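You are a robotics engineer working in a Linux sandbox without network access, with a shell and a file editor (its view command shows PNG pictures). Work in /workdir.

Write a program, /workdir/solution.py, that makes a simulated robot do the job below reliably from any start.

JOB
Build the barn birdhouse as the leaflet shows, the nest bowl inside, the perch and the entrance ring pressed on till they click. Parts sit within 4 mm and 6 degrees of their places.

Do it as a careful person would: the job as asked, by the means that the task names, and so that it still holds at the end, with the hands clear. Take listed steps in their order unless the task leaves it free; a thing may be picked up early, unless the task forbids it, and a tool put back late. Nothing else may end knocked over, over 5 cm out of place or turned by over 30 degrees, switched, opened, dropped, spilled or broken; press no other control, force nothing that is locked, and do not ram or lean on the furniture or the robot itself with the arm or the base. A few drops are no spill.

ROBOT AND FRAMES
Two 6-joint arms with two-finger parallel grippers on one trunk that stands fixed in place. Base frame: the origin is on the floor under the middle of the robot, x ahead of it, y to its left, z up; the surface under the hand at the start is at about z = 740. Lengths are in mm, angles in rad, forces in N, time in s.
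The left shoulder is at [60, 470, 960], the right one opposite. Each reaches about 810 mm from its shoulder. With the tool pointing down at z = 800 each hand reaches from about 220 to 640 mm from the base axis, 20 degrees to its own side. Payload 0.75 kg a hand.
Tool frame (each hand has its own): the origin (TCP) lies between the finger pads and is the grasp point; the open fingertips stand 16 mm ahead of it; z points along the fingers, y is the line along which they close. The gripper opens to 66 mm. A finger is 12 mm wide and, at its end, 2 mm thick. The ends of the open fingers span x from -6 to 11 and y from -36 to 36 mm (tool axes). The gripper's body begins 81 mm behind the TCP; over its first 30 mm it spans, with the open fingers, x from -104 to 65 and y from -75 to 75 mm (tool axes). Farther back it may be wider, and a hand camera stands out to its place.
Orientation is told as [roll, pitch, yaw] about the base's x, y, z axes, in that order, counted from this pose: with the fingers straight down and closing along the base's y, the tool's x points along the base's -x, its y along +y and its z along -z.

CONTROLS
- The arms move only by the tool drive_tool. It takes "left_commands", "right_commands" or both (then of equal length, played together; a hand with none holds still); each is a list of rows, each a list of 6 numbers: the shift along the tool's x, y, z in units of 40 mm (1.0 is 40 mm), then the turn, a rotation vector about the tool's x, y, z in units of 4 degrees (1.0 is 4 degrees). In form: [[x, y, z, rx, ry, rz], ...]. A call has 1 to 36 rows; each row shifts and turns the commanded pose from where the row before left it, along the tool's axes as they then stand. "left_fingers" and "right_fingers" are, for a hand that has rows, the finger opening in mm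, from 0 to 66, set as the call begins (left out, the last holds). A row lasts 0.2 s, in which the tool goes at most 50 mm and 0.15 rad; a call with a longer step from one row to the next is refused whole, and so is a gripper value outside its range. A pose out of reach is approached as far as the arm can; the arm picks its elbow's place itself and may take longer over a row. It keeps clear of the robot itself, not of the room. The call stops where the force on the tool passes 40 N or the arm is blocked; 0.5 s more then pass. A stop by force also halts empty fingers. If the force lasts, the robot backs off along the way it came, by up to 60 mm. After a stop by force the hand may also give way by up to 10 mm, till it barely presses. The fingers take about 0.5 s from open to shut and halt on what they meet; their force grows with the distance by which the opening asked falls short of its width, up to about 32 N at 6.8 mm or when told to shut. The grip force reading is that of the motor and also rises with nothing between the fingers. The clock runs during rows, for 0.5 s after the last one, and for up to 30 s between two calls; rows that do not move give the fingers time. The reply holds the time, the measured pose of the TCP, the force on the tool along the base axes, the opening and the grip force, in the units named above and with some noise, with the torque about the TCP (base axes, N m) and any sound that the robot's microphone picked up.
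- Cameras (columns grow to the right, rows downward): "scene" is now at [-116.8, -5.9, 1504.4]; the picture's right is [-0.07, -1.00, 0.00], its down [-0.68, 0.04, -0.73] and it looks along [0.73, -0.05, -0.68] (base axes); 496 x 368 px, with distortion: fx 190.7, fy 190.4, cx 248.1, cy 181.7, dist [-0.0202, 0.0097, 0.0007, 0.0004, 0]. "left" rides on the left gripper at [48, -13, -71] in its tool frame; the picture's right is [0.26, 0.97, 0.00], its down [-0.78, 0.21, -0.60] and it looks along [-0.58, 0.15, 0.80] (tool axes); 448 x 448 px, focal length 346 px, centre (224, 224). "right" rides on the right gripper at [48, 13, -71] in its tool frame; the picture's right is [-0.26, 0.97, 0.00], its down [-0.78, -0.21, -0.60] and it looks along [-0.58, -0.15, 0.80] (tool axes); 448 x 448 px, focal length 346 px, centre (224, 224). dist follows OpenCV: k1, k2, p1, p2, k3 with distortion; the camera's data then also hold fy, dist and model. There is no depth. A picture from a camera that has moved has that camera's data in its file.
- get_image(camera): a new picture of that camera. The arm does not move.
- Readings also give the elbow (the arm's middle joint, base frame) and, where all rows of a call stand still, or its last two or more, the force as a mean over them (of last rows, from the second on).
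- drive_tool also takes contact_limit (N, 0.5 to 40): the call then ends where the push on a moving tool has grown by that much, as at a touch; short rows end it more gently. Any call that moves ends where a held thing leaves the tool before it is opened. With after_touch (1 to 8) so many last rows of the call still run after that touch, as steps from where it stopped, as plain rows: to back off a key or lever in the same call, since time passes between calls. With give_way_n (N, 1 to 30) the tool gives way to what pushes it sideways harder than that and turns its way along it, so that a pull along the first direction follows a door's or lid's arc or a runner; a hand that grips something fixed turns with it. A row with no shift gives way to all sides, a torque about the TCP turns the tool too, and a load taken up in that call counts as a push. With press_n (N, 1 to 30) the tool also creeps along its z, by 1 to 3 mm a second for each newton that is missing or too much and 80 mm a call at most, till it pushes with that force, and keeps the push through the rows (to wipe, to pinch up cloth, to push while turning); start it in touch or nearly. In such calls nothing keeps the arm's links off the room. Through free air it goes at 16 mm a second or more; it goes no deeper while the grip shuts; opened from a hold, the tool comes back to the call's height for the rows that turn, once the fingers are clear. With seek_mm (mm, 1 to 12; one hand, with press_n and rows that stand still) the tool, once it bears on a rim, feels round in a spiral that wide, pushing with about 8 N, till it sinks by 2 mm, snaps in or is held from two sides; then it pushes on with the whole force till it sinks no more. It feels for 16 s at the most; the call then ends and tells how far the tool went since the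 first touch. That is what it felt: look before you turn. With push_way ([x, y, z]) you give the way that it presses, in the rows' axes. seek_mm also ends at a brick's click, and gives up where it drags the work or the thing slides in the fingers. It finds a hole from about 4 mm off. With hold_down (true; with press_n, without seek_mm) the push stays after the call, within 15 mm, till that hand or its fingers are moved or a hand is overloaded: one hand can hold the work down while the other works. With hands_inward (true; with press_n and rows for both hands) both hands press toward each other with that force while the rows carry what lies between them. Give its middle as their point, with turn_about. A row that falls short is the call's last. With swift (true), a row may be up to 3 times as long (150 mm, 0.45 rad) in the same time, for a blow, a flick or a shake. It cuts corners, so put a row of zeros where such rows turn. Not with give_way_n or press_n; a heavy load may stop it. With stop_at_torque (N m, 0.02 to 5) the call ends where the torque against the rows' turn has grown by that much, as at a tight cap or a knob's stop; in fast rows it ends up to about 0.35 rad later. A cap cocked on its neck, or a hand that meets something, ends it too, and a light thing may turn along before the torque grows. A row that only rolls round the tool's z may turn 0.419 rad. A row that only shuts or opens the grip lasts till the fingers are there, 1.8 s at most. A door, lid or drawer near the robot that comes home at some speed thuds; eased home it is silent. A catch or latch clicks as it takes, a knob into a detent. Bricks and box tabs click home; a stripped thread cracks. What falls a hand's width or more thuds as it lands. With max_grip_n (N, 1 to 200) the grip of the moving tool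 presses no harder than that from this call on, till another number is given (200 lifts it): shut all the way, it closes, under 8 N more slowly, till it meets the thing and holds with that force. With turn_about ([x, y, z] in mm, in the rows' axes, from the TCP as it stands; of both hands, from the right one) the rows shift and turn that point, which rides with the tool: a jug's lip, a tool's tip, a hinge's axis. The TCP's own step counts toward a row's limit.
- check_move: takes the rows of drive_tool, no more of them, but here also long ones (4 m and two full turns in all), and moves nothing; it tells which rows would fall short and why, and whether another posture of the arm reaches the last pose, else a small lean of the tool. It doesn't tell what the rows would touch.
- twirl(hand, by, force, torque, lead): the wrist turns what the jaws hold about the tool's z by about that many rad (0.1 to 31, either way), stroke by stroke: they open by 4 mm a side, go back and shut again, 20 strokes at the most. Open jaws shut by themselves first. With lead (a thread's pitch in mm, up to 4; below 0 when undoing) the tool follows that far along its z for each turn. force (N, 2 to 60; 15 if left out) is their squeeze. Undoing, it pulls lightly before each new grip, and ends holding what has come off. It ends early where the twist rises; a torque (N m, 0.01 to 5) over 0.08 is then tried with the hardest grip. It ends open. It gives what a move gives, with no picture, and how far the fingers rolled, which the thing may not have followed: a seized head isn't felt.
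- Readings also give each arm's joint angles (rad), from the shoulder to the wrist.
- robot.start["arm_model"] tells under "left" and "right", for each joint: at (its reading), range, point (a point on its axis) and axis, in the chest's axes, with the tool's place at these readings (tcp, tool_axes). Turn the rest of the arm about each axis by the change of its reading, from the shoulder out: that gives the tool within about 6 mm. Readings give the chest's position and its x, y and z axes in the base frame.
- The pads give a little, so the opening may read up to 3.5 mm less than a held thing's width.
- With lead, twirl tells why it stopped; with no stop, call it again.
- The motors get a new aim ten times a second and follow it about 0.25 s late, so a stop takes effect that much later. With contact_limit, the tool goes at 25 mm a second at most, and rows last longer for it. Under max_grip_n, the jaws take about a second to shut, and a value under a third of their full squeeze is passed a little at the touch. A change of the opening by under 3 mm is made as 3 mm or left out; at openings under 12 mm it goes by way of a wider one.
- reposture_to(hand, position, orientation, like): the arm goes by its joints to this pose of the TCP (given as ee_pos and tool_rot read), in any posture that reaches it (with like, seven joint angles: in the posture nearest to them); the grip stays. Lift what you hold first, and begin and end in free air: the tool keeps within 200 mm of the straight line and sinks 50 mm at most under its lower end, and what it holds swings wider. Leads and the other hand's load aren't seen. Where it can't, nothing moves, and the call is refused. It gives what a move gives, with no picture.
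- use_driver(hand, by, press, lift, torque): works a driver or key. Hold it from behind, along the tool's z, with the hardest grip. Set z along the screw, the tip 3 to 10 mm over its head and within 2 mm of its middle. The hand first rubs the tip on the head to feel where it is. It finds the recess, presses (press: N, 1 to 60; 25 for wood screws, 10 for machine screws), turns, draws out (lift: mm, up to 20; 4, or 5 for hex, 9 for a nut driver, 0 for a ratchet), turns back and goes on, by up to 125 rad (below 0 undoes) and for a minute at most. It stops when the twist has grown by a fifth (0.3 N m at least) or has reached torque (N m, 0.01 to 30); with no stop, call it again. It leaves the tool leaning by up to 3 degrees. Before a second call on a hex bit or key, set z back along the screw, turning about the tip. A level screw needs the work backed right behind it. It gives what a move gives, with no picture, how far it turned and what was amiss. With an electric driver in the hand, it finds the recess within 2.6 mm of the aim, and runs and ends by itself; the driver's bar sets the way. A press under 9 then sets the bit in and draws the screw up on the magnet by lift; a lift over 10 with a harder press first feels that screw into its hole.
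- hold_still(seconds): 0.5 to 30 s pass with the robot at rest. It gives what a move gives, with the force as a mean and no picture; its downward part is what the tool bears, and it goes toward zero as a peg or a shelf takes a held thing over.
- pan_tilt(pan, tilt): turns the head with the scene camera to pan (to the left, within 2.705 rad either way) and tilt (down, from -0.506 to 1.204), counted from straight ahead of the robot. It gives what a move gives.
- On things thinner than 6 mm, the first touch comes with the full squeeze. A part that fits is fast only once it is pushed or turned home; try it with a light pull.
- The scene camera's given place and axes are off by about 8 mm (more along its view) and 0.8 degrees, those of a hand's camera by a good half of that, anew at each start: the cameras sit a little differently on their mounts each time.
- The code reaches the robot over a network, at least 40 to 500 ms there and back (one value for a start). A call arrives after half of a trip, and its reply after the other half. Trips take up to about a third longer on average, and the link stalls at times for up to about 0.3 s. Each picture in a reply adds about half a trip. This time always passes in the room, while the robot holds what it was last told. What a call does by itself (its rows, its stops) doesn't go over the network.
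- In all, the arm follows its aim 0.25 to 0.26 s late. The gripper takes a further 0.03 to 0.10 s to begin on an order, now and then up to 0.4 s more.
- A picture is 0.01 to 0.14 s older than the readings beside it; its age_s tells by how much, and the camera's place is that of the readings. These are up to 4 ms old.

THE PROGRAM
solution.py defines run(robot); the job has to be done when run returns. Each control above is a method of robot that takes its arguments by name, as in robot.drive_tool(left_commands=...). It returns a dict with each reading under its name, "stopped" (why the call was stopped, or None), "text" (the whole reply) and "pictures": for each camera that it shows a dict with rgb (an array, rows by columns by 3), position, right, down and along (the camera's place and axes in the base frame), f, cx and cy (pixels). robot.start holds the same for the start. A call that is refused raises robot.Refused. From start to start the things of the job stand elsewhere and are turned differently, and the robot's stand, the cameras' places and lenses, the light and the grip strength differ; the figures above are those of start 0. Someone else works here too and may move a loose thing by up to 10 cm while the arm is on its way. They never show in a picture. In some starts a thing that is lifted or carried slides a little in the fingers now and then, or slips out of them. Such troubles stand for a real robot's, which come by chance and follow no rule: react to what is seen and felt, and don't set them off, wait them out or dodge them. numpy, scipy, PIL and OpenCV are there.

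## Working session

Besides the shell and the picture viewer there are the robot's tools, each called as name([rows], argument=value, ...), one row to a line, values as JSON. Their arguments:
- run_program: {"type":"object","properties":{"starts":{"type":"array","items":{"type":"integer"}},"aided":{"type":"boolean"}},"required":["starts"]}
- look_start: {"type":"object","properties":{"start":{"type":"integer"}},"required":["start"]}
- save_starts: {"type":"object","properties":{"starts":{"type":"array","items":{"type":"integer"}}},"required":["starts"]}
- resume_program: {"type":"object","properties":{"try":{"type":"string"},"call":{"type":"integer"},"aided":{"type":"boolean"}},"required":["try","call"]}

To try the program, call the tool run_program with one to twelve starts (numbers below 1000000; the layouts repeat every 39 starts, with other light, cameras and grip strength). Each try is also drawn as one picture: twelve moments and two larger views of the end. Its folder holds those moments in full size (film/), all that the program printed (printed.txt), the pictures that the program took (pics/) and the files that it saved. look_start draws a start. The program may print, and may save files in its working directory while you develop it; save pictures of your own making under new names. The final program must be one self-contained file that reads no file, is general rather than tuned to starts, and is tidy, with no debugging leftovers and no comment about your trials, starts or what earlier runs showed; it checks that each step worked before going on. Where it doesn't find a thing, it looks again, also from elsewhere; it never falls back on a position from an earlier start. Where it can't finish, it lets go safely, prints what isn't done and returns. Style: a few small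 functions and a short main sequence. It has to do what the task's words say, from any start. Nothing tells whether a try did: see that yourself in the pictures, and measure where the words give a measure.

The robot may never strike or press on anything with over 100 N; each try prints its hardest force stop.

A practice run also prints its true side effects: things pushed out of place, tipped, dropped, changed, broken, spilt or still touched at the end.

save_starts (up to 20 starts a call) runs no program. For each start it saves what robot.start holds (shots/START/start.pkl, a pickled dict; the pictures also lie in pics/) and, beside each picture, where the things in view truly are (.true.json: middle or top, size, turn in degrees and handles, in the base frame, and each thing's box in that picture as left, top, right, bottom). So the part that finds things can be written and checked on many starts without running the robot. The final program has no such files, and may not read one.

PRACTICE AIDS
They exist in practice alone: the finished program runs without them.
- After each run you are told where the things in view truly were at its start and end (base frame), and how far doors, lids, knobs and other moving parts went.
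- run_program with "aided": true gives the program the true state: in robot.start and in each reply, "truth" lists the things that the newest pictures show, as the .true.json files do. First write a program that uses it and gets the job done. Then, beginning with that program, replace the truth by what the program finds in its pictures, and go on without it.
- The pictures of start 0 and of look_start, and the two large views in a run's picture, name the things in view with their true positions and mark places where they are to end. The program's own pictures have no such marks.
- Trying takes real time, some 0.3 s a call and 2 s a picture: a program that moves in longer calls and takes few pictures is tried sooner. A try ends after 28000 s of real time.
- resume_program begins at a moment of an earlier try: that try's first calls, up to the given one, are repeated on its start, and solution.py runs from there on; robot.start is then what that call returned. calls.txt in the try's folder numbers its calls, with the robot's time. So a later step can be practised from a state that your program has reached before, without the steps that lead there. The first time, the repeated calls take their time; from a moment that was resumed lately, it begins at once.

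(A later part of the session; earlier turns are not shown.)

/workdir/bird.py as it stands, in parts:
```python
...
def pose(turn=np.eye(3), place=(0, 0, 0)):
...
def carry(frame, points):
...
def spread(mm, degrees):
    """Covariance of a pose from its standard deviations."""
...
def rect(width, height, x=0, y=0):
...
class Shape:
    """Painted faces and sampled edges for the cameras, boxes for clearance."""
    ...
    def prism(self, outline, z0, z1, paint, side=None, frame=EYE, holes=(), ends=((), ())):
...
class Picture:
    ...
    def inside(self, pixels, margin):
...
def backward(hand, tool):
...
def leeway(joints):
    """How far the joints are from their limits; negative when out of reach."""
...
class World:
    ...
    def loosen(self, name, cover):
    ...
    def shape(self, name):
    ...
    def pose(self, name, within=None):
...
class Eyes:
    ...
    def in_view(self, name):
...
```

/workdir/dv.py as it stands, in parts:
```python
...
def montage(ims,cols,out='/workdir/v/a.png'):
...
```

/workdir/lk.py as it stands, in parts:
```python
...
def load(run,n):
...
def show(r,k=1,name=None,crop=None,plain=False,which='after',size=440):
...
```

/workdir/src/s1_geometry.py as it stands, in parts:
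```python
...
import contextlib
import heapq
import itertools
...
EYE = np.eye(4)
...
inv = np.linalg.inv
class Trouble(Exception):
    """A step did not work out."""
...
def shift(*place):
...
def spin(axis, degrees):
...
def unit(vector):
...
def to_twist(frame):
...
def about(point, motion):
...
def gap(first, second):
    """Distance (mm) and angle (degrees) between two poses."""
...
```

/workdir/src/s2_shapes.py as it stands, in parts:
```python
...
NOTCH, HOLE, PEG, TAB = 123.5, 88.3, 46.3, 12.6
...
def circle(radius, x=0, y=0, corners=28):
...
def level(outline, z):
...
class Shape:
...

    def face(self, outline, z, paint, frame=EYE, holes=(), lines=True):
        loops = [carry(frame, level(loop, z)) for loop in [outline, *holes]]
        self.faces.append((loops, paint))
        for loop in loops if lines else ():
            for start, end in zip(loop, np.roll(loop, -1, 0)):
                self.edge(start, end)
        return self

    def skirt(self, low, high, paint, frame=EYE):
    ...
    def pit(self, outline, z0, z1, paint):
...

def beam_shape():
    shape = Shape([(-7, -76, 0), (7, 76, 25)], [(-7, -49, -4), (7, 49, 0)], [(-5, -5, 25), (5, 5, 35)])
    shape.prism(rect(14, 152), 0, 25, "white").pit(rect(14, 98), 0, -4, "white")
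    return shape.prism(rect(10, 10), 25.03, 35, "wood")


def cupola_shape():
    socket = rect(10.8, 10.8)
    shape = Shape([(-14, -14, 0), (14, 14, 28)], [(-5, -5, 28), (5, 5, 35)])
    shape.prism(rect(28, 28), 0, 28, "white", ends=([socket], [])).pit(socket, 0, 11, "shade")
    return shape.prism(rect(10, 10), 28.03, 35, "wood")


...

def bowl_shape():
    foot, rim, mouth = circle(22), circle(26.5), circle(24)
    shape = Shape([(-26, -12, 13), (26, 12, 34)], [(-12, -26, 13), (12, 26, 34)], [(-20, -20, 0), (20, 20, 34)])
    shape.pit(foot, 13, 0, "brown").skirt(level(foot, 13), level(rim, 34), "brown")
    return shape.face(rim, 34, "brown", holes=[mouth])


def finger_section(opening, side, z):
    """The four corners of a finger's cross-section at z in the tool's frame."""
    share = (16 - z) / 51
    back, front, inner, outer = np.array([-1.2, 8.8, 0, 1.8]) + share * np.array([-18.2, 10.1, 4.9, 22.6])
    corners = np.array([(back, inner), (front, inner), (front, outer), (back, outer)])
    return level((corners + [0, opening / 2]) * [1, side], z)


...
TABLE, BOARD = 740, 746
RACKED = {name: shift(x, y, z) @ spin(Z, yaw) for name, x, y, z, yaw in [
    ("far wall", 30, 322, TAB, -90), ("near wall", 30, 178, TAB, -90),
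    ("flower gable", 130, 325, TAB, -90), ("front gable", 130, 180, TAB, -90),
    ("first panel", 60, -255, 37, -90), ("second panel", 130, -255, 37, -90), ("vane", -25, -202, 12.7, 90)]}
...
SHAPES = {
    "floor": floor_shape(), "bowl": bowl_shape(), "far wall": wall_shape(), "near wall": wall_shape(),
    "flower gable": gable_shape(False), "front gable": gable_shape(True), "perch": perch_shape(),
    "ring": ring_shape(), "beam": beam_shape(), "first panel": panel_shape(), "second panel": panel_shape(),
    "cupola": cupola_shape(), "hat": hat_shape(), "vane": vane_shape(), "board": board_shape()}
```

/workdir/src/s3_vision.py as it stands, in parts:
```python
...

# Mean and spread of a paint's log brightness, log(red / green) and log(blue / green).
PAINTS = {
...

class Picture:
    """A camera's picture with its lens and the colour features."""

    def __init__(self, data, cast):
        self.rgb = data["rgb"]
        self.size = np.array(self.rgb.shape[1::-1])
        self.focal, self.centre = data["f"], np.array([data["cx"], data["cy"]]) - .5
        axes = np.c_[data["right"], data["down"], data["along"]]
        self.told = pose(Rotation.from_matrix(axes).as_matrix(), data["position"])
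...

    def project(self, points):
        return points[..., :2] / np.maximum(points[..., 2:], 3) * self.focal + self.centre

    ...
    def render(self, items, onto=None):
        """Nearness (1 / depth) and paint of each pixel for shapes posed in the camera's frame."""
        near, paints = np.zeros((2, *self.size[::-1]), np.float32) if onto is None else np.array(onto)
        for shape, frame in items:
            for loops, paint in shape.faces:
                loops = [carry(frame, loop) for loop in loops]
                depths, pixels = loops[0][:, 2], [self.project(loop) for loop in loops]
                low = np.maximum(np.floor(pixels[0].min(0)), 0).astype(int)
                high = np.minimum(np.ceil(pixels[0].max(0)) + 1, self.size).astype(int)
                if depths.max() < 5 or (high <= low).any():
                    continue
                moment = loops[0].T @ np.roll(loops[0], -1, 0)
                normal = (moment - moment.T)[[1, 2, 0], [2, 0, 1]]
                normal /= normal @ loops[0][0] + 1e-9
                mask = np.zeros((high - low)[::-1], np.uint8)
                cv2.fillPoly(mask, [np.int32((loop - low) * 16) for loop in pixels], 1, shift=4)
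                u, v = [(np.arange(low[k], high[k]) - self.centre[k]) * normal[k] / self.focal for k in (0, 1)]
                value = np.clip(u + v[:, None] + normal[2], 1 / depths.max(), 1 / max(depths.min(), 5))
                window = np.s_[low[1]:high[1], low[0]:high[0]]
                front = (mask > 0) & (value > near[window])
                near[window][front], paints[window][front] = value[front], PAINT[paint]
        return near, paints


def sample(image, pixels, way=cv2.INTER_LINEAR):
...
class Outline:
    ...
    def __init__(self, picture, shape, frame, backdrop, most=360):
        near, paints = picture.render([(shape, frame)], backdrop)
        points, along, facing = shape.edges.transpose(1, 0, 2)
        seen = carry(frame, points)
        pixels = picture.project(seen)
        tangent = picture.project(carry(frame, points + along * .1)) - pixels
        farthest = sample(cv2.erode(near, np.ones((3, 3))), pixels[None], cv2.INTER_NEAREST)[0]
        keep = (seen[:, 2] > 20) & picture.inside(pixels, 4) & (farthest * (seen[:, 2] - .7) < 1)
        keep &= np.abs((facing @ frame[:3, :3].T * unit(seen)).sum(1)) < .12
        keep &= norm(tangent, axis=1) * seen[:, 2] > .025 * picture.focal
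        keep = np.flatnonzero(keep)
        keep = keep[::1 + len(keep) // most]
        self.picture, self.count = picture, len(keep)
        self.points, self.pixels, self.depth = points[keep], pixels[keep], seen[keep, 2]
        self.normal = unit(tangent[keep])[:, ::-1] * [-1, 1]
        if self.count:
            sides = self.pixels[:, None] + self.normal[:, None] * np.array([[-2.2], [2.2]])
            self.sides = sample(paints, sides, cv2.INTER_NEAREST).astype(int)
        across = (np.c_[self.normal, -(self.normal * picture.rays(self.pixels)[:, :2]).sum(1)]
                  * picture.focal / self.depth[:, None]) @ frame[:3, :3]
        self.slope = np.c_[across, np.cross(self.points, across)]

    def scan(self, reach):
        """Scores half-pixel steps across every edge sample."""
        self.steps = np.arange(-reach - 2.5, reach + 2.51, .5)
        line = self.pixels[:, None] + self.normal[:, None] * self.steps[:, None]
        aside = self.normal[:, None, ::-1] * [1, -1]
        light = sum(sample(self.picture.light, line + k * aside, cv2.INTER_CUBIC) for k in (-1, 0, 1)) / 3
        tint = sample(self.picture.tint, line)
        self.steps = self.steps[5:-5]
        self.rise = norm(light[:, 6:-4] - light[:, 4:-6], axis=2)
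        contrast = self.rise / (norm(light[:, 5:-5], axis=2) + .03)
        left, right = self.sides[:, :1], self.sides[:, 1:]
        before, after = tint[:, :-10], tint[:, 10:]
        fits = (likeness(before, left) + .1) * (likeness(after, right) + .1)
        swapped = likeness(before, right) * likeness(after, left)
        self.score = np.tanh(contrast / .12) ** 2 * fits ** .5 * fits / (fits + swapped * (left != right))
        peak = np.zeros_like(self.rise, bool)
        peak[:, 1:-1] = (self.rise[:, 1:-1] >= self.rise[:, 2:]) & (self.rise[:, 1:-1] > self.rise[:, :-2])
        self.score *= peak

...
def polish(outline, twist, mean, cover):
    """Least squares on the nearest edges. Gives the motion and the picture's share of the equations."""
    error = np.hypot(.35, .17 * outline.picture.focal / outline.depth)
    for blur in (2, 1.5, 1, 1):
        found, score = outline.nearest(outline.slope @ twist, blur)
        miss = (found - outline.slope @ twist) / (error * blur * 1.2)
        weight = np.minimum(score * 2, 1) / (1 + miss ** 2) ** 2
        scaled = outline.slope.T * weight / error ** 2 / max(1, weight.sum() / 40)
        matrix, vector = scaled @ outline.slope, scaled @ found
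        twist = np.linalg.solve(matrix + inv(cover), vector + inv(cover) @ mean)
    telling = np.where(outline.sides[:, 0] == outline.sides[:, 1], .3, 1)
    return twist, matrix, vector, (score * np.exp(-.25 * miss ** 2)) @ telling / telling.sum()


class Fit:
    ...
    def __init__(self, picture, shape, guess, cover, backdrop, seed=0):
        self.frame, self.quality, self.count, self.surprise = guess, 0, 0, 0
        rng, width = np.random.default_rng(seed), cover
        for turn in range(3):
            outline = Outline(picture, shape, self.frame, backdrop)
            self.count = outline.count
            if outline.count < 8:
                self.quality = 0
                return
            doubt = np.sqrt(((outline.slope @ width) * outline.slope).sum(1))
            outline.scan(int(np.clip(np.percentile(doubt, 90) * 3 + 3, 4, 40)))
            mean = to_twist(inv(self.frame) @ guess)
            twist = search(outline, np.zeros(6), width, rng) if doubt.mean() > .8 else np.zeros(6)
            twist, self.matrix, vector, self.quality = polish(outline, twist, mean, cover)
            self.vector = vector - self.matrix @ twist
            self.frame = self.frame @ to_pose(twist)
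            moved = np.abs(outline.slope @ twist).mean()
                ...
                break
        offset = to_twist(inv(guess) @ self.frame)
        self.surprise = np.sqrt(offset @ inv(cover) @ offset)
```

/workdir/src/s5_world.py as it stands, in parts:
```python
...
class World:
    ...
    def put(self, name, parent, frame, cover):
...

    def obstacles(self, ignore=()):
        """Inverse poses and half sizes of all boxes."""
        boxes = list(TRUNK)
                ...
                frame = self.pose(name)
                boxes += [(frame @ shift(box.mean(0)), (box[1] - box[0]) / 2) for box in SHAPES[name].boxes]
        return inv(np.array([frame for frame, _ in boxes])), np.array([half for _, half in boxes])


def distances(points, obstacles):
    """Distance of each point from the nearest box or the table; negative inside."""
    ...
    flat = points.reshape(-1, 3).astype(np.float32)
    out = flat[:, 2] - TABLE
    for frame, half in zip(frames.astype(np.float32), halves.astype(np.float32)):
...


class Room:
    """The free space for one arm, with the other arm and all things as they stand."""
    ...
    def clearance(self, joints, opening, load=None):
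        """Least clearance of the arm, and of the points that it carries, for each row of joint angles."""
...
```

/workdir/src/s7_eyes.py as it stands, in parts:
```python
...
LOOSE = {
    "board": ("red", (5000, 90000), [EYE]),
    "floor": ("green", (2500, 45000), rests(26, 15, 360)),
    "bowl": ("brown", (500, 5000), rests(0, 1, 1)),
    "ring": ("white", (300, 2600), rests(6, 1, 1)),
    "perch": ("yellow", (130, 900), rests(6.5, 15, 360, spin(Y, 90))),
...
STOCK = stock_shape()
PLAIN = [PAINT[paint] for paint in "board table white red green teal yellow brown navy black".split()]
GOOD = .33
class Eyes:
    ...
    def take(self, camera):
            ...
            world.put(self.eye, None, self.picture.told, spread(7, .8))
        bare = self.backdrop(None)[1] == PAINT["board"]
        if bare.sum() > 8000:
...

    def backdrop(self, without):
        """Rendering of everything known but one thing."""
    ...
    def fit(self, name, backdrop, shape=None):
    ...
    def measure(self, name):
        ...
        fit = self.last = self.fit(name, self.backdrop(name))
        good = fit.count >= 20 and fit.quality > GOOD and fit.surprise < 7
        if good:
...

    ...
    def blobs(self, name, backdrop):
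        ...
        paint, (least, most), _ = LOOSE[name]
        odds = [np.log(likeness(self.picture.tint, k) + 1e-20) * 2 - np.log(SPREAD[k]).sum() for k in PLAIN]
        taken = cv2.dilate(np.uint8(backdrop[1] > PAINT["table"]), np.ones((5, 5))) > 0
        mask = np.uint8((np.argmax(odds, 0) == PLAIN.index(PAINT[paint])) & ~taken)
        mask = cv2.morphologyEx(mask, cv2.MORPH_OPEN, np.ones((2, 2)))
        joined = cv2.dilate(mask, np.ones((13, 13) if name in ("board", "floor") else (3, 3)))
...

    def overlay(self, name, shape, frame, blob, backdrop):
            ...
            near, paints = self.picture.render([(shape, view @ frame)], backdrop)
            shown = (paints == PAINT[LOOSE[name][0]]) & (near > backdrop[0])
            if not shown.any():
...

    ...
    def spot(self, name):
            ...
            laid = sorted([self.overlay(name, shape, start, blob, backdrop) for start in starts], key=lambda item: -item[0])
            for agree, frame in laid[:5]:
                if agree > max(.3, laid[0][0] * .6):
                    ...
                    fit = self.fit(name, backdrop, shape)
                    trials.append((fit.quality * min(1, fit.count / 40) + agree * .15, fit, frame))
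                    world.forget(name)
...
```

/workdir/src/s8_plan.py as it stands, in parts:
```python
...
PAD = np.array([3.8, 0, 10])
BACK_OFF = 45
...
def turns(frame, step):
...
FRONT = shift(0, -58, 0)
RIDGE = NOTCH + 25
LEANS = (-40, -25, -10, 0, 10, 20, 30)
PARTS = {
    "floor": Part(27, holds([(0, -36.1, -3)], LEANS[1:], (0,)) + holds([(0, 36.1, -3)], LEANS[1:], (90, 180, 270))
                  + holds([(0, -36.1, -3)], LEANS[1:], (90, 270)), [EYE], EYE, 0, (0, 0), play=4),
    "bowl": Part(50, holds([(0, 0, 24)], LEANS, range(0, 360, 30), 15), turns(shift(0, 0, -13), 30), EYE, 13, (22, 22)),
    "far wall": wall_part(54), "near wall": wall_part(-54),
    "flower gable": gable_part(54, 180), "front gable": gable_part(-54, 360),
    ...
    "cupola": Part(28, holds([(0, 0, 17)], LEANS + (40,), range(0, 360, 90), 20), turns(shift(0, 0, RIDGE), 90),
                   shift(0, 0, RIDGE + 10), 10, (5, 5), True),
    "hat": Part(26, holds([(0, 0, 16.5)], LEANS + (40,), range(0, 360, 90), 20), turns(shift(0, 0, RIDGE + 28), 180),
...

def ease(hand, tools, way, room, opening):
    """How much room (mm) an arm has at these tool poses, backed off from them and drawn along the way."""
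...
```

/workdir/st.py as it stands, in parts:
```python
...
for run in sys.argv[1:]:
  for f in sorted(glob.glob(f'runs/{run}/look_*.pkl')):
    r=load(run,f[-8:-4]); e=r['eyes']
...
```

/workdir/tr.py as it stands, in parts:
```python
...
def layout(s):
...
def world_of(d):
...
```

```bash
cd /workdir && python - <<'E'
import re
s=open('src/s3_vision.py').read()
a=s.index('# Mean and spread'); b=s.index('class Picture')
s=s[:a]+'''# Mean and spread of a paint's log brightness, log(red / green) and log(blue / green) on a face that looks up.
PAINTS = {
    "any": ((4.7, .17, -.25), (.8, .4, .4)),
    "board": ((4.85, .21, -.28), (.27, .045, .05)),
    "table": ((5.15, .15, -.26), (.25, .045, .06)),
    "wood": ((5.12, .19, -.33), (.32, .06, .08)),
    "white": ((5.36, .05, -.1), (.32, .05, .06)),
    "red": ((4.75, 1.05, -.33), (.35, .28, .16)),
    "green": ((4.65, -.49, -.74), (.33, .16, .18)),
    "teal": ((4.75, -.7, .02), (.33, .28, .11)),
    "deep": ((4.05, -.95, .06), (.4, .5, .15)),
    "yellow": ((4.92, .31, -1.08), (.33, .14, .3)),
    "ochre": ((4.2, .35, -.9), (.45, .2, .4)),
    "brown": ((4.48, .32, -.4), (.3, .09, .12)),
    "lining": ((4.3, .21, -.19), (.33, .07, .09)),
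    "navy": ((4.38, .02, .05), (.33, .08, .12)),
    "shade": ((4.42, -.05, -.41), (.4, .3, .14)),
    "black": ((4.15, .05, -.07), (.38, .06, .08)),
}
PAINT = {name: i for i, name in enumerate(PAINTS)}
MEAN, SPREAD = np.array(list(PAINTS.values()), np.float32).transpose(1, 0, 2)
SIDELONG = np.float32([-.6, .08, -.09])


def likeness(tint, paint):
    """How well colours suit a paint. The paint number's fraction grows as its face turns away from the light."""
    whole = np.asarray(paint).astype(int)
    expected = MEAN[whole] + SIDELONG * np.float32(2 * (paint - whole))[..., None]
    return np.exp(-.25 * (((tint - expected) / SPREAD[whole]) ** 2).sum(-1))


'''+s[b:]
s=s.replace("paints[window][front] = value[front], PAINT[paint]","paints[window][front] = value[front], PAINT[paint] + dim")
s=s.replace("                mask = np.zeros((high - low)","                dim = np.clip(1.001 + unit(normal) @ self.told[2, :3], 0, 1.3) / 2\n                mask = np.zeros((high - low)")
s=s.replace("self.sides = sample(paints, sides, cv2.INTER_NEAREST).astype(int)","self.sides = sample(paints, sides, cv2.INTER_NEAREST)")
s=s.replace("swapped * (left != right))","swapped * self.unlike[:, None])")
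s=s.replace("        across = (np.c_","            self.unlike = np.abs(self.sides[:, 0] - self.sides[:, 1]) > .2\n        across = (np.c_")
s=s.replace("np.where(outline.sides[:, 0] == outline.sides[:, 1], .3, 1)","np.where(outline.unlike, 1, .2)")
s=s.replace("        points, along, facing =","        self.shown, self.paints = near > backdrop[0], paints\n        points, along, facing =")
s=s.replace("self.frame, self.quality, self.count, self.surprise = guess, 0, 0, 0","self.frame, self.quality, self.count, self.surprise, self.fill = guess, 0, 0, 0, 0")
s=s.replace("        offset = to_twist(inv(guess)","        self.fill = likeness(picture.tint[outline.shown], outline.paints[outline.shown]).sum() / (outline.shown.sum() + 1)\n        offset = to_twist(inv(guess)")
open('src/s3_vision.py','w').write(s)
s=open('src/s7_eyes.py').read()
s=s.replace('''PLAIN = [PAINT[paint] for paint in "board table white red green teal yellow brown navy black".split()]''','''PLAIN = np.array([PAINT[paint] for paint in "any board table white green teal yellow navy lining".split()]
                 + [PAINT[paint] + .5 for paint in "wood red teal yellow brown black".split()])''')
s=s.replace('bare = self.backdrop(None)[1] == PAINT["board"]','bare = self.backdrop(None)[1].astype(int) == PAINT["board"]')
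s=s.replace('''        odds = [np.log(likeness(self.picture.tint, k) + 1e-20) * 2 - np.log(SPREAD[k]).sum() for k in PLAIN]
        taken = cv2.dilate(np.uint8(backdrop[1] > PAINT["table"]), np.ones((5, 5))) > 0
        mask = np.uint8((np.argmax(odds, 0) == PLAIN.index(PAINT[paint])) & ~taken)
''','''        taken = cv2.dilate(np.uint8(backdrop[1] >= PAINT["wood"]), np.ones((5, 5))) > 0
        mask = np.uint8((self.picture.classes == PAINT[paint]) & ~taken)
''')
s=s.replace('''shown = (paints == PAINT[LOOSE[name][0]]) & (near > backdrop[0])''','''shown = (paints.astype(int) == PAINT[LOOSE[name][0]]) & (near > backdrop[0])
            shown &= (paints % 1 < .25) | (LOOSE[name][0] != "white")''')
i=s.index('PLAIN = '); j=s.index('GOOD =')
plain=s[i:j]; s=s[:i]+s[j:]
open('src/s7_eyes.py','w').write(s)
s=open('src/s3_vision.py').read()
s=s.replace("SIDELONG = ",plain+"SIDELONG = ")
s=s.replace('''    def project(self''','''    @functools.cached_property
    def classes(self):
        """The likeliest paint of each pixel."""
        odds = [likeness(self.tint, paint) ** 2 / SPREAD[int(paint)].prod() for paint in PLAIN]
        return PLAIN.astype(int)[np.argmax(odds, 0)]

    def project(self''')
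open('src/s3_vision.py','w').write(s)
s=open('src/s1_geometry.py').read()
s=s.replace("import heapq","import functools\nimport heapq")
open('src/s1_geometry.py','w').write(s)
s=open('src/s2_shapes.py').read()
s=s.replace('shape.pit(foot, 13, 0, "brown").skirt','shape.skirt(level(foot, 13), level(foot, 0), "brown").face(circle(20), 3, "lining")\n    shape.skirt')
open('src/s2_shapes.py','w').write(s)
E
python lk.py c=4 010_start3 41@bowl 41@bowl! 44@bowl 44@bowl! 010_start5 39@bowl 39@bowl! 010_start21 29@180,40,260,120!  010_start0 40! 2>&1 | tail -3; ls runs/010_start3
```

```text
calls.txt
ck_0047.pkl
film
film.png
log.txt
look_0004.pkl
look_0006.pkl
look_0010.pkl
look_0013.pkl
look_0016.pkl
look_0018.pkl
look_0021.pkl
look_0024.pkl
look_0026.pkl
look_0029.pkl
look_0031.pkl
look_0033.pkl
look_0036.pkl
look_0039.pkl
look_0041.pkl
look_0044.pkl
look_0047.pkl
pics
printed.txt
solution.py
```

```bash
cd /workdir && cat > t1.py <<'E'
from lk import *
from tr import layout
ims=[]
for run in ('010_start0','010_start3','010_start5','010_start21'):
    fs=sorted(glob.glob(f'runs/{run}/look_*.pkl')); T=layout(int(run.split('start')[1]))
    last=load(run,fs[-1][-8:-4])['after']
    for f in fs[1:]:
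        r=load(run,f[-8:-4]); e=r['eyes']; w=e.world
        B=w.pose('floor')@inv(T['floor'])@T['bowl']; c=carry(inv(w.pose(e.eye))@B,(0,0,17)); u=e.picture.project(c)
        if c[2]>50 and e.picture.inside(u,40) and len(ims)<12:
            w.put('bowl',None,B,spread(np.array([3,3,1.]),1))
            t=e.fit('bowl',e.backdrop('bowl')); print(run,r['n'],round(t.quality,2),round(t.fill,2),t.count,c[2].round())
            r['fits'].append(('bowl',t.frame,True,0))
            if t.count>50: ims+=[show(r,name='bowl',size=220),show(r,name='bowl',size=220,plain=True)]
montage(ims,6)
E
python t1.py
```

```text
010_start0 9 0.41 0.7 236 342.0
010_start0 11 0.34 0.71 283 358.0
010_start0 17 0.5 0.68 187 330.0
010_start0 20 0.24 0.77 249 285.0
010_start0 25 0.23 0.73 268 268.0
010_start0 32 0.17 0.49 250 271.0
```

View /workdir/v/a.png

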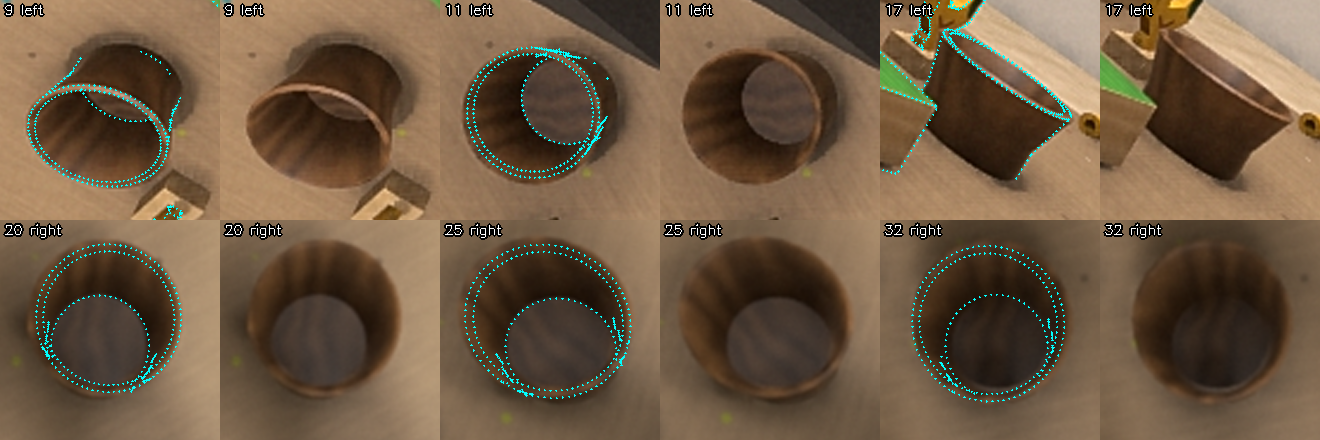

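```bash
cd /workdir && cat > tune.py <<'E'
from lk import *
from tr import layout
def gather(runs,name,cov,truth=True,most=14,mincount=60):
    out=[]
    for run in runs:
        T=layout(int(run.split('start')[1]))
        for f in sorted(glob.glob(f'runs/{run}/look_*.pkl'))[1:]:
            r=load(run,f[-8:-4]); e=r['eyes']; w=e.world
            if truth: w.put(name,None,w.pose('floor')@inv(T['floor'])@T[name],cov)
            elif name not in w.parent: continue
            else: w.loosen(name,cov)
            if not e.in_view(name): continue
            back=e.backdrop(name); t=e.fit(name,back)
            if t.count>mincount and t.fill>.4: out.append((r,back,t.frame,t.quality))
    return out[:most]
def tune(data,make,p,cov,steps=(1,.4)):
    def val(p):
        sh=make(**p); return np.mean([Fit(r['eyes'].picture,sh,F,cov,b).quality for r,b,F,_ in data])
    best=val(p); print(best)
    for st in steps:
        for k in p:
            for d in (st,-st):
                while True:
                    q=dict(p); q[k]+=d; v=val(q)
                    if v>best+.002: best,p=v,q
                    else: break
        print(round(best,3),{k:round(v,2) for k,v in p.items()})
    return p
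E
cat > t1.py <<'E'
from tune import *
def bowl(rb,hb,rm,rr,hk,rf):
    foot,rim,mouth=circle(rf),circle(rr),circle(rm)
    s=Shape([(-20,-20,0),(20,20,34)])
    s.skirt(level(foot,hk),level(foot,0),'brown').face(circle(rb),hb,'lining')
    return s.skirt(level(foot,hk),level(rim,34),'brown').face(rim,34,'brown',holes=[mouth])
runs=['010_start0','010_start3','010_start5','010_start21']
D=gather(runs,'bowl',spread(np.array([3,3,1.]),1)); print(len(D))
tune(D,bowl,dict(rb=19,hb=3,rm=24.5,rr=26.5,hk=13,rf=22),spread(.7,.7))
def beam(h,k,kl,w,pw):
    shape = Shape([(-7, -76, 0), (7, 76, 25)])
    shape.prism(rect(w, 152), k-4, h, "white").pit(rect(w, kl), k-4, -4, "white")
    return shape.prism(rect(pw, pw), h+.03, 35, "wood")
D=gather(runs,'beam',spread(np.array([3,3,1.]),1)); print([(d[0]['n'],round(d[3],2)) for d in D])
tune(D,beam,dict(h=25,k=4,kl=98,w=14,pw=10),spread(.7,.7))
ims=[]
for r,b,F,q in D[:8]:
    r['fits'].append(('beam',F,True,0)); ims.append(show(r,name='beam',size=330))
montage(ims,4)
E
time python t1.py
```

```text
14
0.33406430404300763
0.413 {'rb': 19, 'hb': 3, 'rm': 26.5, 'rr': 26.5, 'hk': 13, 'rf': 21}
0.45 {'rb': 18.6, 'hb': 3, 'rm': 26.9, 'rr': 26.9, 'hk': 13, 'rf': 20.6}
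[(11, np.float64(0.58)), (35, np.float64(0.62)), (43, np.float64(0.68)), (6, np.float64(0.58)), (10, np.float64(0.6)), (18, np.float64(0.64)), (24, np.float64(0.59)), (26, np.float64(0.41)), (31, np.float64(0.54)), (36, np.float64(0.68)), (44, np.float64(0.72)), (6, np.float64(0.33)), (11, np.float64(0.42)), (24, np.float64(0.54))]
0.569086335940583
0.603 {'h': 24, 'k': 5, 'kl': 98, 'w': 14, 'pw': 10}
0.608 {'h': 24, 'k': 5, 'kl': 98, 'w': 14, 'pw': 9.6}
real	0m21.732s
user	0m37.710s
sys	0m0.668s
```

View /workdir/v/a.png

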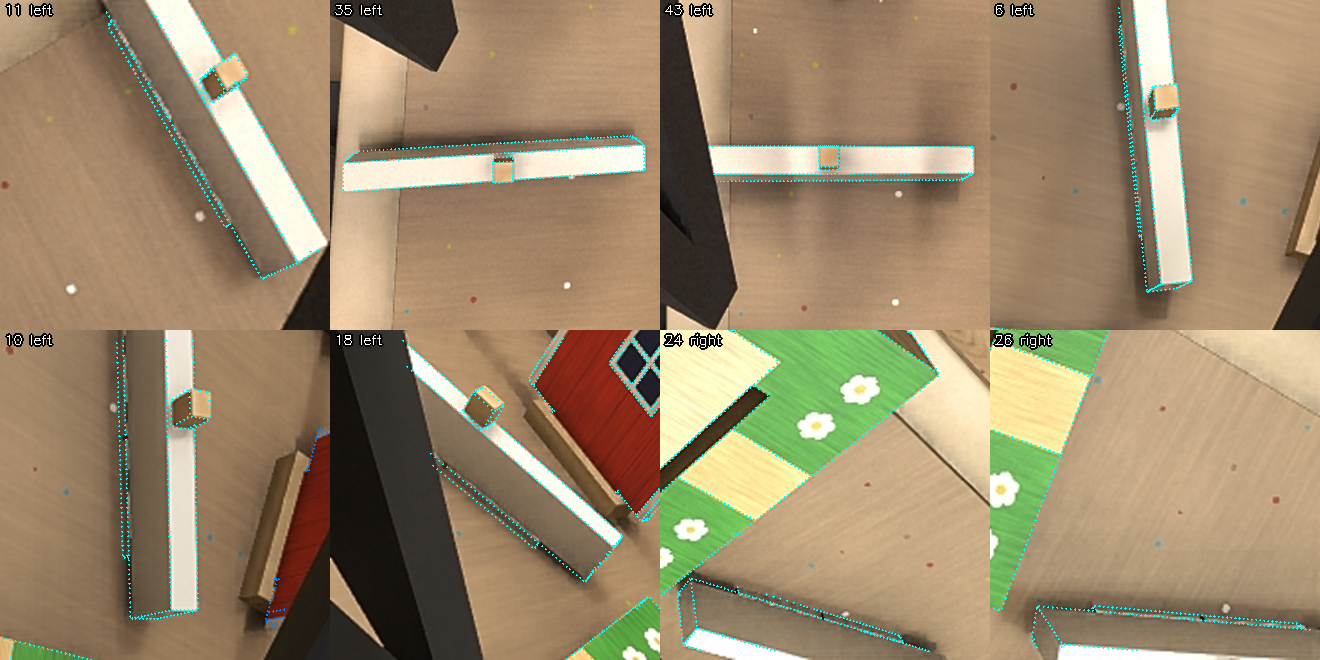

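```bash
cd /workdir && python - <<'E'
s=open('src/s2_shapes.py').read()
a=s.index('def beam_shape'); b=s.index('def cupola_shape')
s=s[:a]+'''def beam_shape():
    shape = Shape([(-7, -76, 0), (7, 76, 24)], [(-7, -49, -4), (7, 49, 0)], [(-5, -5, 24), (5, 5, 35)])
    shape.prism(rect(14, 152), 0, 24, "white").pit(rect(14, 98), 0, -4, "white")
    return shape.prism(rect(10, 10), 24.03, 35, "wood")


'''+s[b:]
a=s.index('def bowl_shape'); b=s.index('def finger_section')
s=s[:a]+'''def bowl_shape():
    foot, rim = circle(21.3), circle(26.6)
    shape = Shape([(-26, -12, 13), (26, 12, 34)], [(-12, -26, 13), (12, 26, 34)], [(-20, -20, 0), (20, 20, 34)])
    shape.skirt(level(foot, 13), level(foot, 0), "brown").face(circle(18.7), 3, "lining")
    return shape.skirt(level(foot, 13), level(rim, 34), "brown").face(rim, 34, "brown", holes=[circle(26.5)[::-1]], lines=False).loop(level(rim, 34))


'''+s[b:]
s=s.replace('''.face(rim, 34, "brown", holes=[circle(26.5)[::-1]], lines=False).loop(''','.loop(')
s=s.replace('''    def face(self, outline, z, paint, frame=EYE, holes=(), lines=True):
        loops = [carry(frame, level(loop, z)) for loop in [outline, *holes]]
        self.faces.append((loops, paint))
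        for loop in loops if lines else ():
            for start, end in zip(loop, np.roll(loop, -1, 0)):
                self.edge(start, end)
        return self
''','''    def loop(self, corners):
        for start, end in zip(corners, np.roll(corners, -1, 0)):
            self.edge(start, end)
        return self

    def face(self, outline, z, paint, frame=EYE, holes=()):
        loops = [carry(frame, level(loop, z)) for loop in [outline, *holes]]
        self.faces.append((loops, paint))
        for corners in loops:
            self.loop(corners)
        return self
''')
open('src/s2_shapes.py','w').write(s)

s=open('src/s7_eyes.py').read()
s=s.replace("good = fit.count >= 20 and fit.quality > GOOD and fit.surprise < 7","good = fit.count >= 20 and fit.quality > GOOD and fit.fill > .3 and fit.surprise < 7")
s=s.replace("for agree, frame in laid[:5]:","for agree, frame in laid[:6]:")
s=s.replace("trials.append((fit.quality * min(1, fit.count / 40) + agree * .15, fit, frame))","""whole = self.picture.inside(self.picture.project(carry(fit.frame, shape.edges[:, 0])), 0).mean()
                    sure = min(1, fit.count / 40, whole / .8, fit.fill / .55)
                    trials.append((fit.quality * sure + agree * .15, fit, frame))""")
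open('src/s7_eyes.py','w').write(s)

s=open('src/s8_plan.py').read()
s=s.replace("RIDGE = NOTCH + 25","RIDGE = NOTCH + 24").replace("shift(0, 0, RIDGE + 10), 10,","shift(0, 0, RIDGE + 11), 11,")
a=s.index('def ease('); b=s.index('VIEWS =')
s=s[:a]+'''def ease(world, name, frames, way=Z * 30, rock=EYE, rough=False):
    """How much room (mm) there is to hold a part at these poses, by hand, pose and grasp; negative if none."""
    part, values = PARTS[name], []
    tools = np.array(frames)[:, None] @ part.grasps @ rock
    for hand in HANDS:
        joints = backward(hand, np.stack([tools, tools @ shift(0, 0, -BACK_OFF), shift(way) @ tools], 2))
        value = np.minimum(leeway(joints).min(2) * 80, 12)
        if not rough and (value > 0).any():
            clear = Room(world, hand, [name], PARK[OTHER[hand]]).clearance(joints[value > 0].reshape(-1, 6), part.opening)
            value[value > 0] = np.minimum(value[value > 0], clear.reshape(-1, 3).min(1) * 3)
        values.append(value)
    return np.array(values)


def ease_at_place(world, name, site):
    part = PARTS[name]
    return ease(world, name, site @ part.places, (site @ part.mouth)[:3, 2] * (part.depth + 15))


class Move:
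    """The easiest hand, grasp and target for a part, given the ease at the targets."""

    def __init__(self, world, name, source, targets):
        part = PARTS[name]
        angles = np.array((0, -5, 5, -9, 9) if name in RACKED else (0,))
        rocks = [about(PAD, spin(X, angle)) for angle in angles]
        picks = np.array([ease(world, name, [source], rock=rock) for rock in rocks])
        picks *= np.where(picks > 0, 1 - np.abs(angles)[:, None, None, None] / 20, 1)
        value = np.minimum(picks.max(0), targets)
        side, self.target, grasp = np.unravel_index((value - part.costs + 20 * (value > 0)).argmax(), value.shape)
        self.ease, self.hand, self.grasp = value[side, self.target, grasp], HANDS[side], part.grasps[grasp]
        self.pick = self.grasp @ rocks[picks[:, side, 0, grasp].argmax()]


def foreseen(world, name, site):
    """The world as it will be when a part's turn comes."""
    future = copy.deepcopy(world)
    for earlier in itertools.takewhile(lambda other: other != name, PARTS):
        future.put(earlier, None, site @ PARTS[earlier].places[0], 0)
    return future


def crowding(world, name, frames, margin):
    """Whether anything stands within the margin round a part at each of these poses on the board."""
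    flat = carry(pose(LOOSE[name][2][0][:3, :3]), HULLS[name])[:, :2]
    low, high = flat.min(0) - margin + 8, flat.max(0) + margin - 8
    grid = np.array(list(itertools.product(*[np.linspace(a, b, 2 + int((b - a) / 16)) for a, b in zip(low, high)])))
    points = np.array([carry(frame @ inv(LOOSE[name][2][0]), level(grid, 9)) for frame in frames])
    return distances(points, world.obstacles([name], ground=False), ground=False).min(1) < 8


def resting_places(world, name, site):
    """Free poses on the board for a loose part."""
    board, rest = world.pose("board"), LOOSE[name][2][0]
    frames = [board @ shift(x, y, 0) @ spin(Z, yaw) @ rest
              for x in range(-140, 141, 28) for y in range(-364, 365, 28) for yaw in range(0, 360, 30)]
    if name == "floor":
        frames += turns(site, 90) + turns(shift(world.pose(name)[:3, 3] - site[:3, 3]) @ site, 15)
    edge = [175, 400] if name == "floor" else [165, 395]
    frames = np.array([frame for frame in frames if (np.abs(carry(inv(board) @ frame, HULLS[name])[:, :2]).max(0) < np.add(edge, 28 * (name == "floor"))).all()])
    frames = frames[~crowding(world, name, frames, 10 if name == "floor" else 25)]
    return frames if name == "floor" else frames[~crowding(foreseen(world, name, site), name, frames, 30)]


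def relay(world, name, site):
    """A move to a resting place from which a part gets to its place more easily. Gives the move and the pose."""
    source, future, frames = world.pose(name), foreseen(world, name, site), resting_places(world, name, site)
    goal, there = ease_at_place(future, name, site).max(1, keepdims=True), ease(world, name, frames, rough=True)
    first = np.minimum(ease(world, name, [source]), there).max((0, 2))
    second = np.minimum(there, goal).max((0, 2))
    target = site if name == "floor" else source
    merit = np.minimum(first, second) - np.array([np.dot(gap(frame, target), (.01, .02)) for frame in frames])
    options = []
    for k in [k for k in np.argsort(-merit) if first[k] > 1][:40]:
        move = Move(world, name, source, ease(world, name, [frames[k]]))
        if move.ease > 1:
            onward = Move(future, name, frames[k], goal).ease
            options.append((min(move.ease, onward), -len(options), move, frames[k]))
            if options[-1][0] > 6:
                break
    if not options:
        raise Trouble(f"the {name} is out of reach")
    return max(options)[2:]


'''+s[b:]
open('src/s8_plan.py','w').write(s)
s=open('src/s1_geometry.py').read()
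s=s.replace("import functools","import copy\nimport functools")
open('src/s1_geometry.py','w').write(s)
s=open('src/s5_world.py').read()
s=s.replace('''def obstacles(self, ignore=()):
        """Inverse poses and half sizes of all boxes."""''','''def obstacles(self, ignore=(), ground=True):
        """Inverse poses and half sizes of all boxes, with or without the board's top."""''')
s=s.replace("for box in SHAPES[name].boxes]","\n                          for box in SHAPES[name].boxes[name == \"board\" and not ground:]]").replace(") / 2) \n",") / 2)\n")
s=s.replace("def distances(points, obstacles):","def distances(points, obstacles, ground=True):").replace("out = flat[:, 2] - TABLE","out = flat[:, 2] - TABLE * ground")
open('src/s5_world.py','w').write(s)
E
cat > t1.py <<'E'
from tr import *
def desc(m):
    G=m.grasp; return f"{m.ease:.0f}{m.hand[0]}"
def st(F): return f"({F[0,3]:.0f},{F[1,3]:.0f},{np.degrees(np.arctan2(F[1,0],F[0,0])):.0f})"
for s in map(int,sys.argv[1:]):
  t0=time.time(); d=layout(s); w=world_of(d); b=d['board']; site=shift(b[0,3]-98,12,772); o=[]
  try:
    for n in SMALL:
        if n not in d: continue
        fut=foreseen(w,n,site); near=distances(carry(d[n],HULLS[n]),(inv(np.array([site@shift(0,-10,0)])),np.array([[80,90,100.]])),False).min()
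        if near<12 or near<60 and Move(fut,n,d[n],ease_at_place(fut,n,site)).ease<2:
            m,F=relay(w,n,site); w.put(n,None,F,0); o.append(f"[{n} {near:.0f} {desc(m)} {st(F)}]")
    for n in PARTS:
        if n not in d: w.put(n,None,site@PARTS[n].places[0],0); continue
        for k in range(4):
            m=Move(w,n,w.pose(n),ease_at_place(w,n,site))
            if m.ease>1: break
            if n in RACKED or n=='beam' and abs(w.pose(n)[2,2])<.5: break
            m,F=relay(w,n,site); w.put(n,None,F,0); o.append(f"[{n} {desc(m)} {st(F)}]")
        if n not in RACKED or m.ease<3: o.append(f"{n[:5]} {desc(m)}"+('!!!' if m.ease<=1 else ''))
        w.put(n,None,site@PARTS[n].places[m.target],0)
  except Trouble as e: o.append('!!!'+str(e))
  print(s,' '.join(o),f'{time.time()-t0:.0f}s',flush=True)
E
export OMP_NUM_THREADS=1; (python t1.py $(seq 0 19) > v/o1.txt 2>&1 &) ; python t1.py $(seq 20 38) > v/o2.txt 2>&1; sleep 15; cat v/o1.txt v/o2.txt
```

```text
0 [hat -11 12l (310,148,180)] !!!the floor is out of reach 2s
1 floor 6r bowl 11r !!!the perch is out of reach 2s
2 !!!the floor is out of reach 1s
3 [beam -4 12l (388,204,30)] [floor 6r (416,-104,-90)] [floor 2r (388,-20,0)] floor 7l !!!the bowl is out of reach 7s
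4 !!!the floor is out of reach 1s
5 [bowl 3 12r (391,-200,-119)] [hat -30 12r (364,-284,-89)] !!!the floor is out of reach 2s
6 [hat -38 12l (330,163,-30)] floor 2r !!!the bowl is out of reach 2s
7 [hat -37 12r (416,-160,90)] !!!the floor is out of reach 2s
8 [hat -19 11l (418,141,180)] !!!the floor is out of reach 1s
9 [beam -38 12l (416,132,90)] [hat -20 12l (388,216,-30)] [floor 6r (388,-36,0)] floor 3l bowl 10r ring 5r beam 9l secon 3r cupol 12l hat 12l 4s
10 !!!the floor is out of reach 1s
11 [floor 2l (388,30,0)] floor 7l !!!the bowl is out of reach 4s
12 [bowl -65 12l (385,287,-90)] [hat -33 10r (385,-161,-60)] !!!the floor is out of reach 3s
13 !!!the beam is out of reach 1s
14 !!!the floor is out of reach 1s
15 [beam -39 12r (416,-378,150)] !!!the floor is out of reach 2s
16 [floor 1l (352,12,-90)] floor 12l !!!the bowl is out of reach 6s
17 [hat -49 12l (338,170,60)] !!!the floor is out of reach 2s
18 !!!the beam is out of reach 1s
19 !!!the beam is out of reach 1s
20 !!!the floor is out of reach 1s
21 !!!the beam is out of reach 1s
22 [beam -42 9l (388,210,0)] !!!the floor is out of reach 2s
23 !!!the floor is out of reach 1s
24 [bowl -21 12r (338,-166,90)] !!!the floor is out of reach 2s
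25 !!!the floor is out of reach 1s
26 !!!the floor is out of reach 2s
27 [ring -28 5r (360,-216,180)] !!!the floor is out of reach 7s
28 [hat -48 12l (340,177,119)] !!!the floor is out of reach 2s
29 [beam -38 12l (416,132,90)] [floor 12r (404,-81,-90)] [floor 3r (388,-36,0)] floor 3l bowl 10r !!!the perch is out of reach 9s
30 !!!the beam is out of reach 1s
31 [hat -67 9l (444,176,120)] !!!the floor is out of reach 2s
32 !!!the beam is out of reach 1s
33 !!!the bowl is out of reach 3s
34 [beam -34 12r (310,-316,180)] [floor 11r (338,-64,0)] floor 12r bowl 10r !!!the perch is out of reach 3s
35 floor 5l bowl 10r !!!the perch is out of reach 2s
36 !!!the beam is out of reach 1s
37 !!!the beam is out of reach 1s
38 [hat -14 12l (416,182,-60)] floor 5l bowl 4r !!!the perch is out of reach 2s
```

```bash
cd /workdir && cat > t2.py <<'E'
from tr import *
np.set_printoptions(precision=0)
for s in (0,2,14):
    d=layout(s); w=world_of(d); site=shift(d['board'][0,3]-98,12,772)
    print(s,'src rough');print(ease(w,'floor',[d['floor']],rough=True)[:,0]); print(ease(w,'floor',[d['floor']])[:,0]); print('site');print(ease(w,'floor',[site],rough=True)[:,0])
    print(len(resting_places(w,'floor',site)))
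for s,n in ((1,'perch'),(3,'bowl'),(13,'beam')):
    d=layout(s); w=world_of(d); site=shift(d['board'][0,3]-98,12,772); f=foreseen(w,n,site)
    print(s,n,ease(w,n,[d[n]],rough=True).max((1,2)),ease(w,n,[d[n]]).max((1,2)),ease_at_place(f,n,site).max((1,2)),len(resting_places(w,n,site)))
E
python t2.py
```

```text
0 src rough
[[ 11. -24. -38. -38. -38. -38.  12. -26. -38. -38. -38. -38. -38. -38. -38. -14.   9.  12. -38. -38. -38. -38. -38.  -8. -38. -38. -38. -38. -38. -38. -38. -38. -38. -12.  12.  12.]
 [-38. -38.   9.  12.  12.  12.  -5. -38. -38. -38. -38. -38.  12.  12.   3. -38. -38. -38. -38.  -3.  12.  12.  12.  12.  12.  12.  12.  -9. -38. -38. -38. -38. -38. -38. -11.   3.]]
[[-43. -24. -38. -38. -38. -38. -30. -26. -38. -38. -38. -38. -38. -38. -38. -14. -43. -74. -38. -38. -38. -38. -38.  -8. -38. -38. -38. -38. -38. -38. -38. -38. -38. -12. -31. -26.]
 [-38. -38. -38. -41. -33. -24.  -5. -38. -38. -38. -38. -38. -30. -41. -33. -38. -38. -38. -38.  -3. -43. -40. -32. -22. -29. -41. -43.  -9. -38. -38. -38. -38. -38. -38. -11.  -3.]]
site
[[ 12.  12.  10. -21. -38. -38. -38.  12.  12.  12.  12.  12. -38. -13.  12.  12.  12.  12.  12.  12.  12. -38. -38. -38. -38. -15.  12.  12.  12.  12.  12.  12.  12.  12. -38. -38.]
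 [ 12.  12.  12.  12.  -0. -38.  12.  12.  12.  -3. -38. -38. -12.  12.  12.  12.  12.  12. -38. -38.   6.  12.  12.  12.  12.  12.  -0. -38. -38. -38. -38.   5.  12.  12.  12.  12.]]
215
2 src rough
[[ 12. -13. -38. -38. -38. -38.  12. -12. -38. -38. -38. -38. -38. -38. -38.  -5.  12.  12. -38. -38. -38. -38. -38. -38. -38. -38. -38. -38. -38. -38. -38. -38. -38.  -5.  12.  12.]
 [-38. -38.  -3.  12.  12.  12.  -2. -38. -38. -38. -38. -38.  12.  12. -11. -38. -38. -38. -38. -38.  -1.  12.  12.  12.  12.  12.  -8. -38. -38. -38. -38. -38. -38. -38. -10.   7.]]
[[-43. -13. -38. -38. -38. -38. -30. -12. -38. -38. -38. -38. -38. -38. -38.  -5. -42. -43. -38. -38. -38. -38. -38. -38. -38. -38. -38. -38. -38. -38. -38. -38. -38.  -5. -31. -24.]
 [-38. -38.  -3. -42. -41. -35.  -2. -38. -38. -38. -38. -38. -40. -42. -11. -38. -38. -38. -38. -38.  -1. -42. -37. -28. -35. -42.  -8. -38. -38. -38. -38. -38. -38. -38. -10. -10.]]
site
[[ 12.   5. -38. -38. -38. -38. -38.   1.  12.  12.  12.  12. -38. -38. -20.   9.  12.  12.  12.  12. -16. -38. -38. -38. -38. -38.  -6.  12.  12.  12.  12.  12.  12.  -6. -38. -38.]
 [ 12.  12.  12.  -8. -38. -38.  12.  12.  12. -38. -38. -38. -38.  -2.  12.  12.  12.  12. -38. -38. -38.   6.  12.  12.  12.   0. -38. -38. -38. -38. -38. -38.  12.  12.  12.  12.]]
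166
14 src rough
[[-38. -38. -38. -38. -38. -38. -38. -38. -38. -38. -38. -38. -38. -38. -38. -38. -38. -38. -38. -38. -38. -38. -38. -38. -38. -38. -38. -38. -38. -38. -38. -38. -38. -38. -38. -38.]
 [-38. -38. -38. -38. -38. -38. -38. -38. -38. -38. -38. -38. -38. -38. -38. -38. -38. -38. -38. -38. -38. -38. -38. -38. -38. -38. -38. -38. -38.  -5. -38. -38. -38. -38. -38. -38.]]
[[-38. -38. -38. -38. -38. -38. -38. -38. -38. -38. -38. -38. -38. -38. -38. -38. -38. -38. -38. -38. -38. -38. -38. -38. -38. -38. -38. -38. -38. -38. -38. -38. -38. -38. -38. -38.]
 [-38. -38. -38. -38. -38. -38. -38. -38. -38. -38. -38. -38. -38. -38. -38. -38. -38. -38. -38. -38. -38. -38. -38. -38. -38. -38. -38. -38. -38.  -5. -38. -38. -38. -38. -38. -38.]]
site
[[ 12.   5. -38. -38. -38. -38. -38.   1.  12.  12.  12.  12. -38. -38. -20.   9.  12.  12.  12.  12. -16. -38. -38. -38. -38. -38.  -6.  12.  12.  12.  12.  12.  12.  -6. -38. -38.]
 [ 12.  12.  12.  -8. -38. -38.  12.  12.  12. -38. -38. -38. -38.  -2.  12.  12.  12.  12. -38. -38. -38.   6.  12.  12.  12.   0. -38. -38. -38. -38. -38. -38.  12.  12.  12.  12.]]
299
1 perch [-38.  12.] [-38.  -3.] [-38.  12.] 614
3 bowl [-38.   0.] [-38. -14.] [10. 10.] 328
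13 beam [12. 12.] [12. -3.] [12. 12.] 42
```

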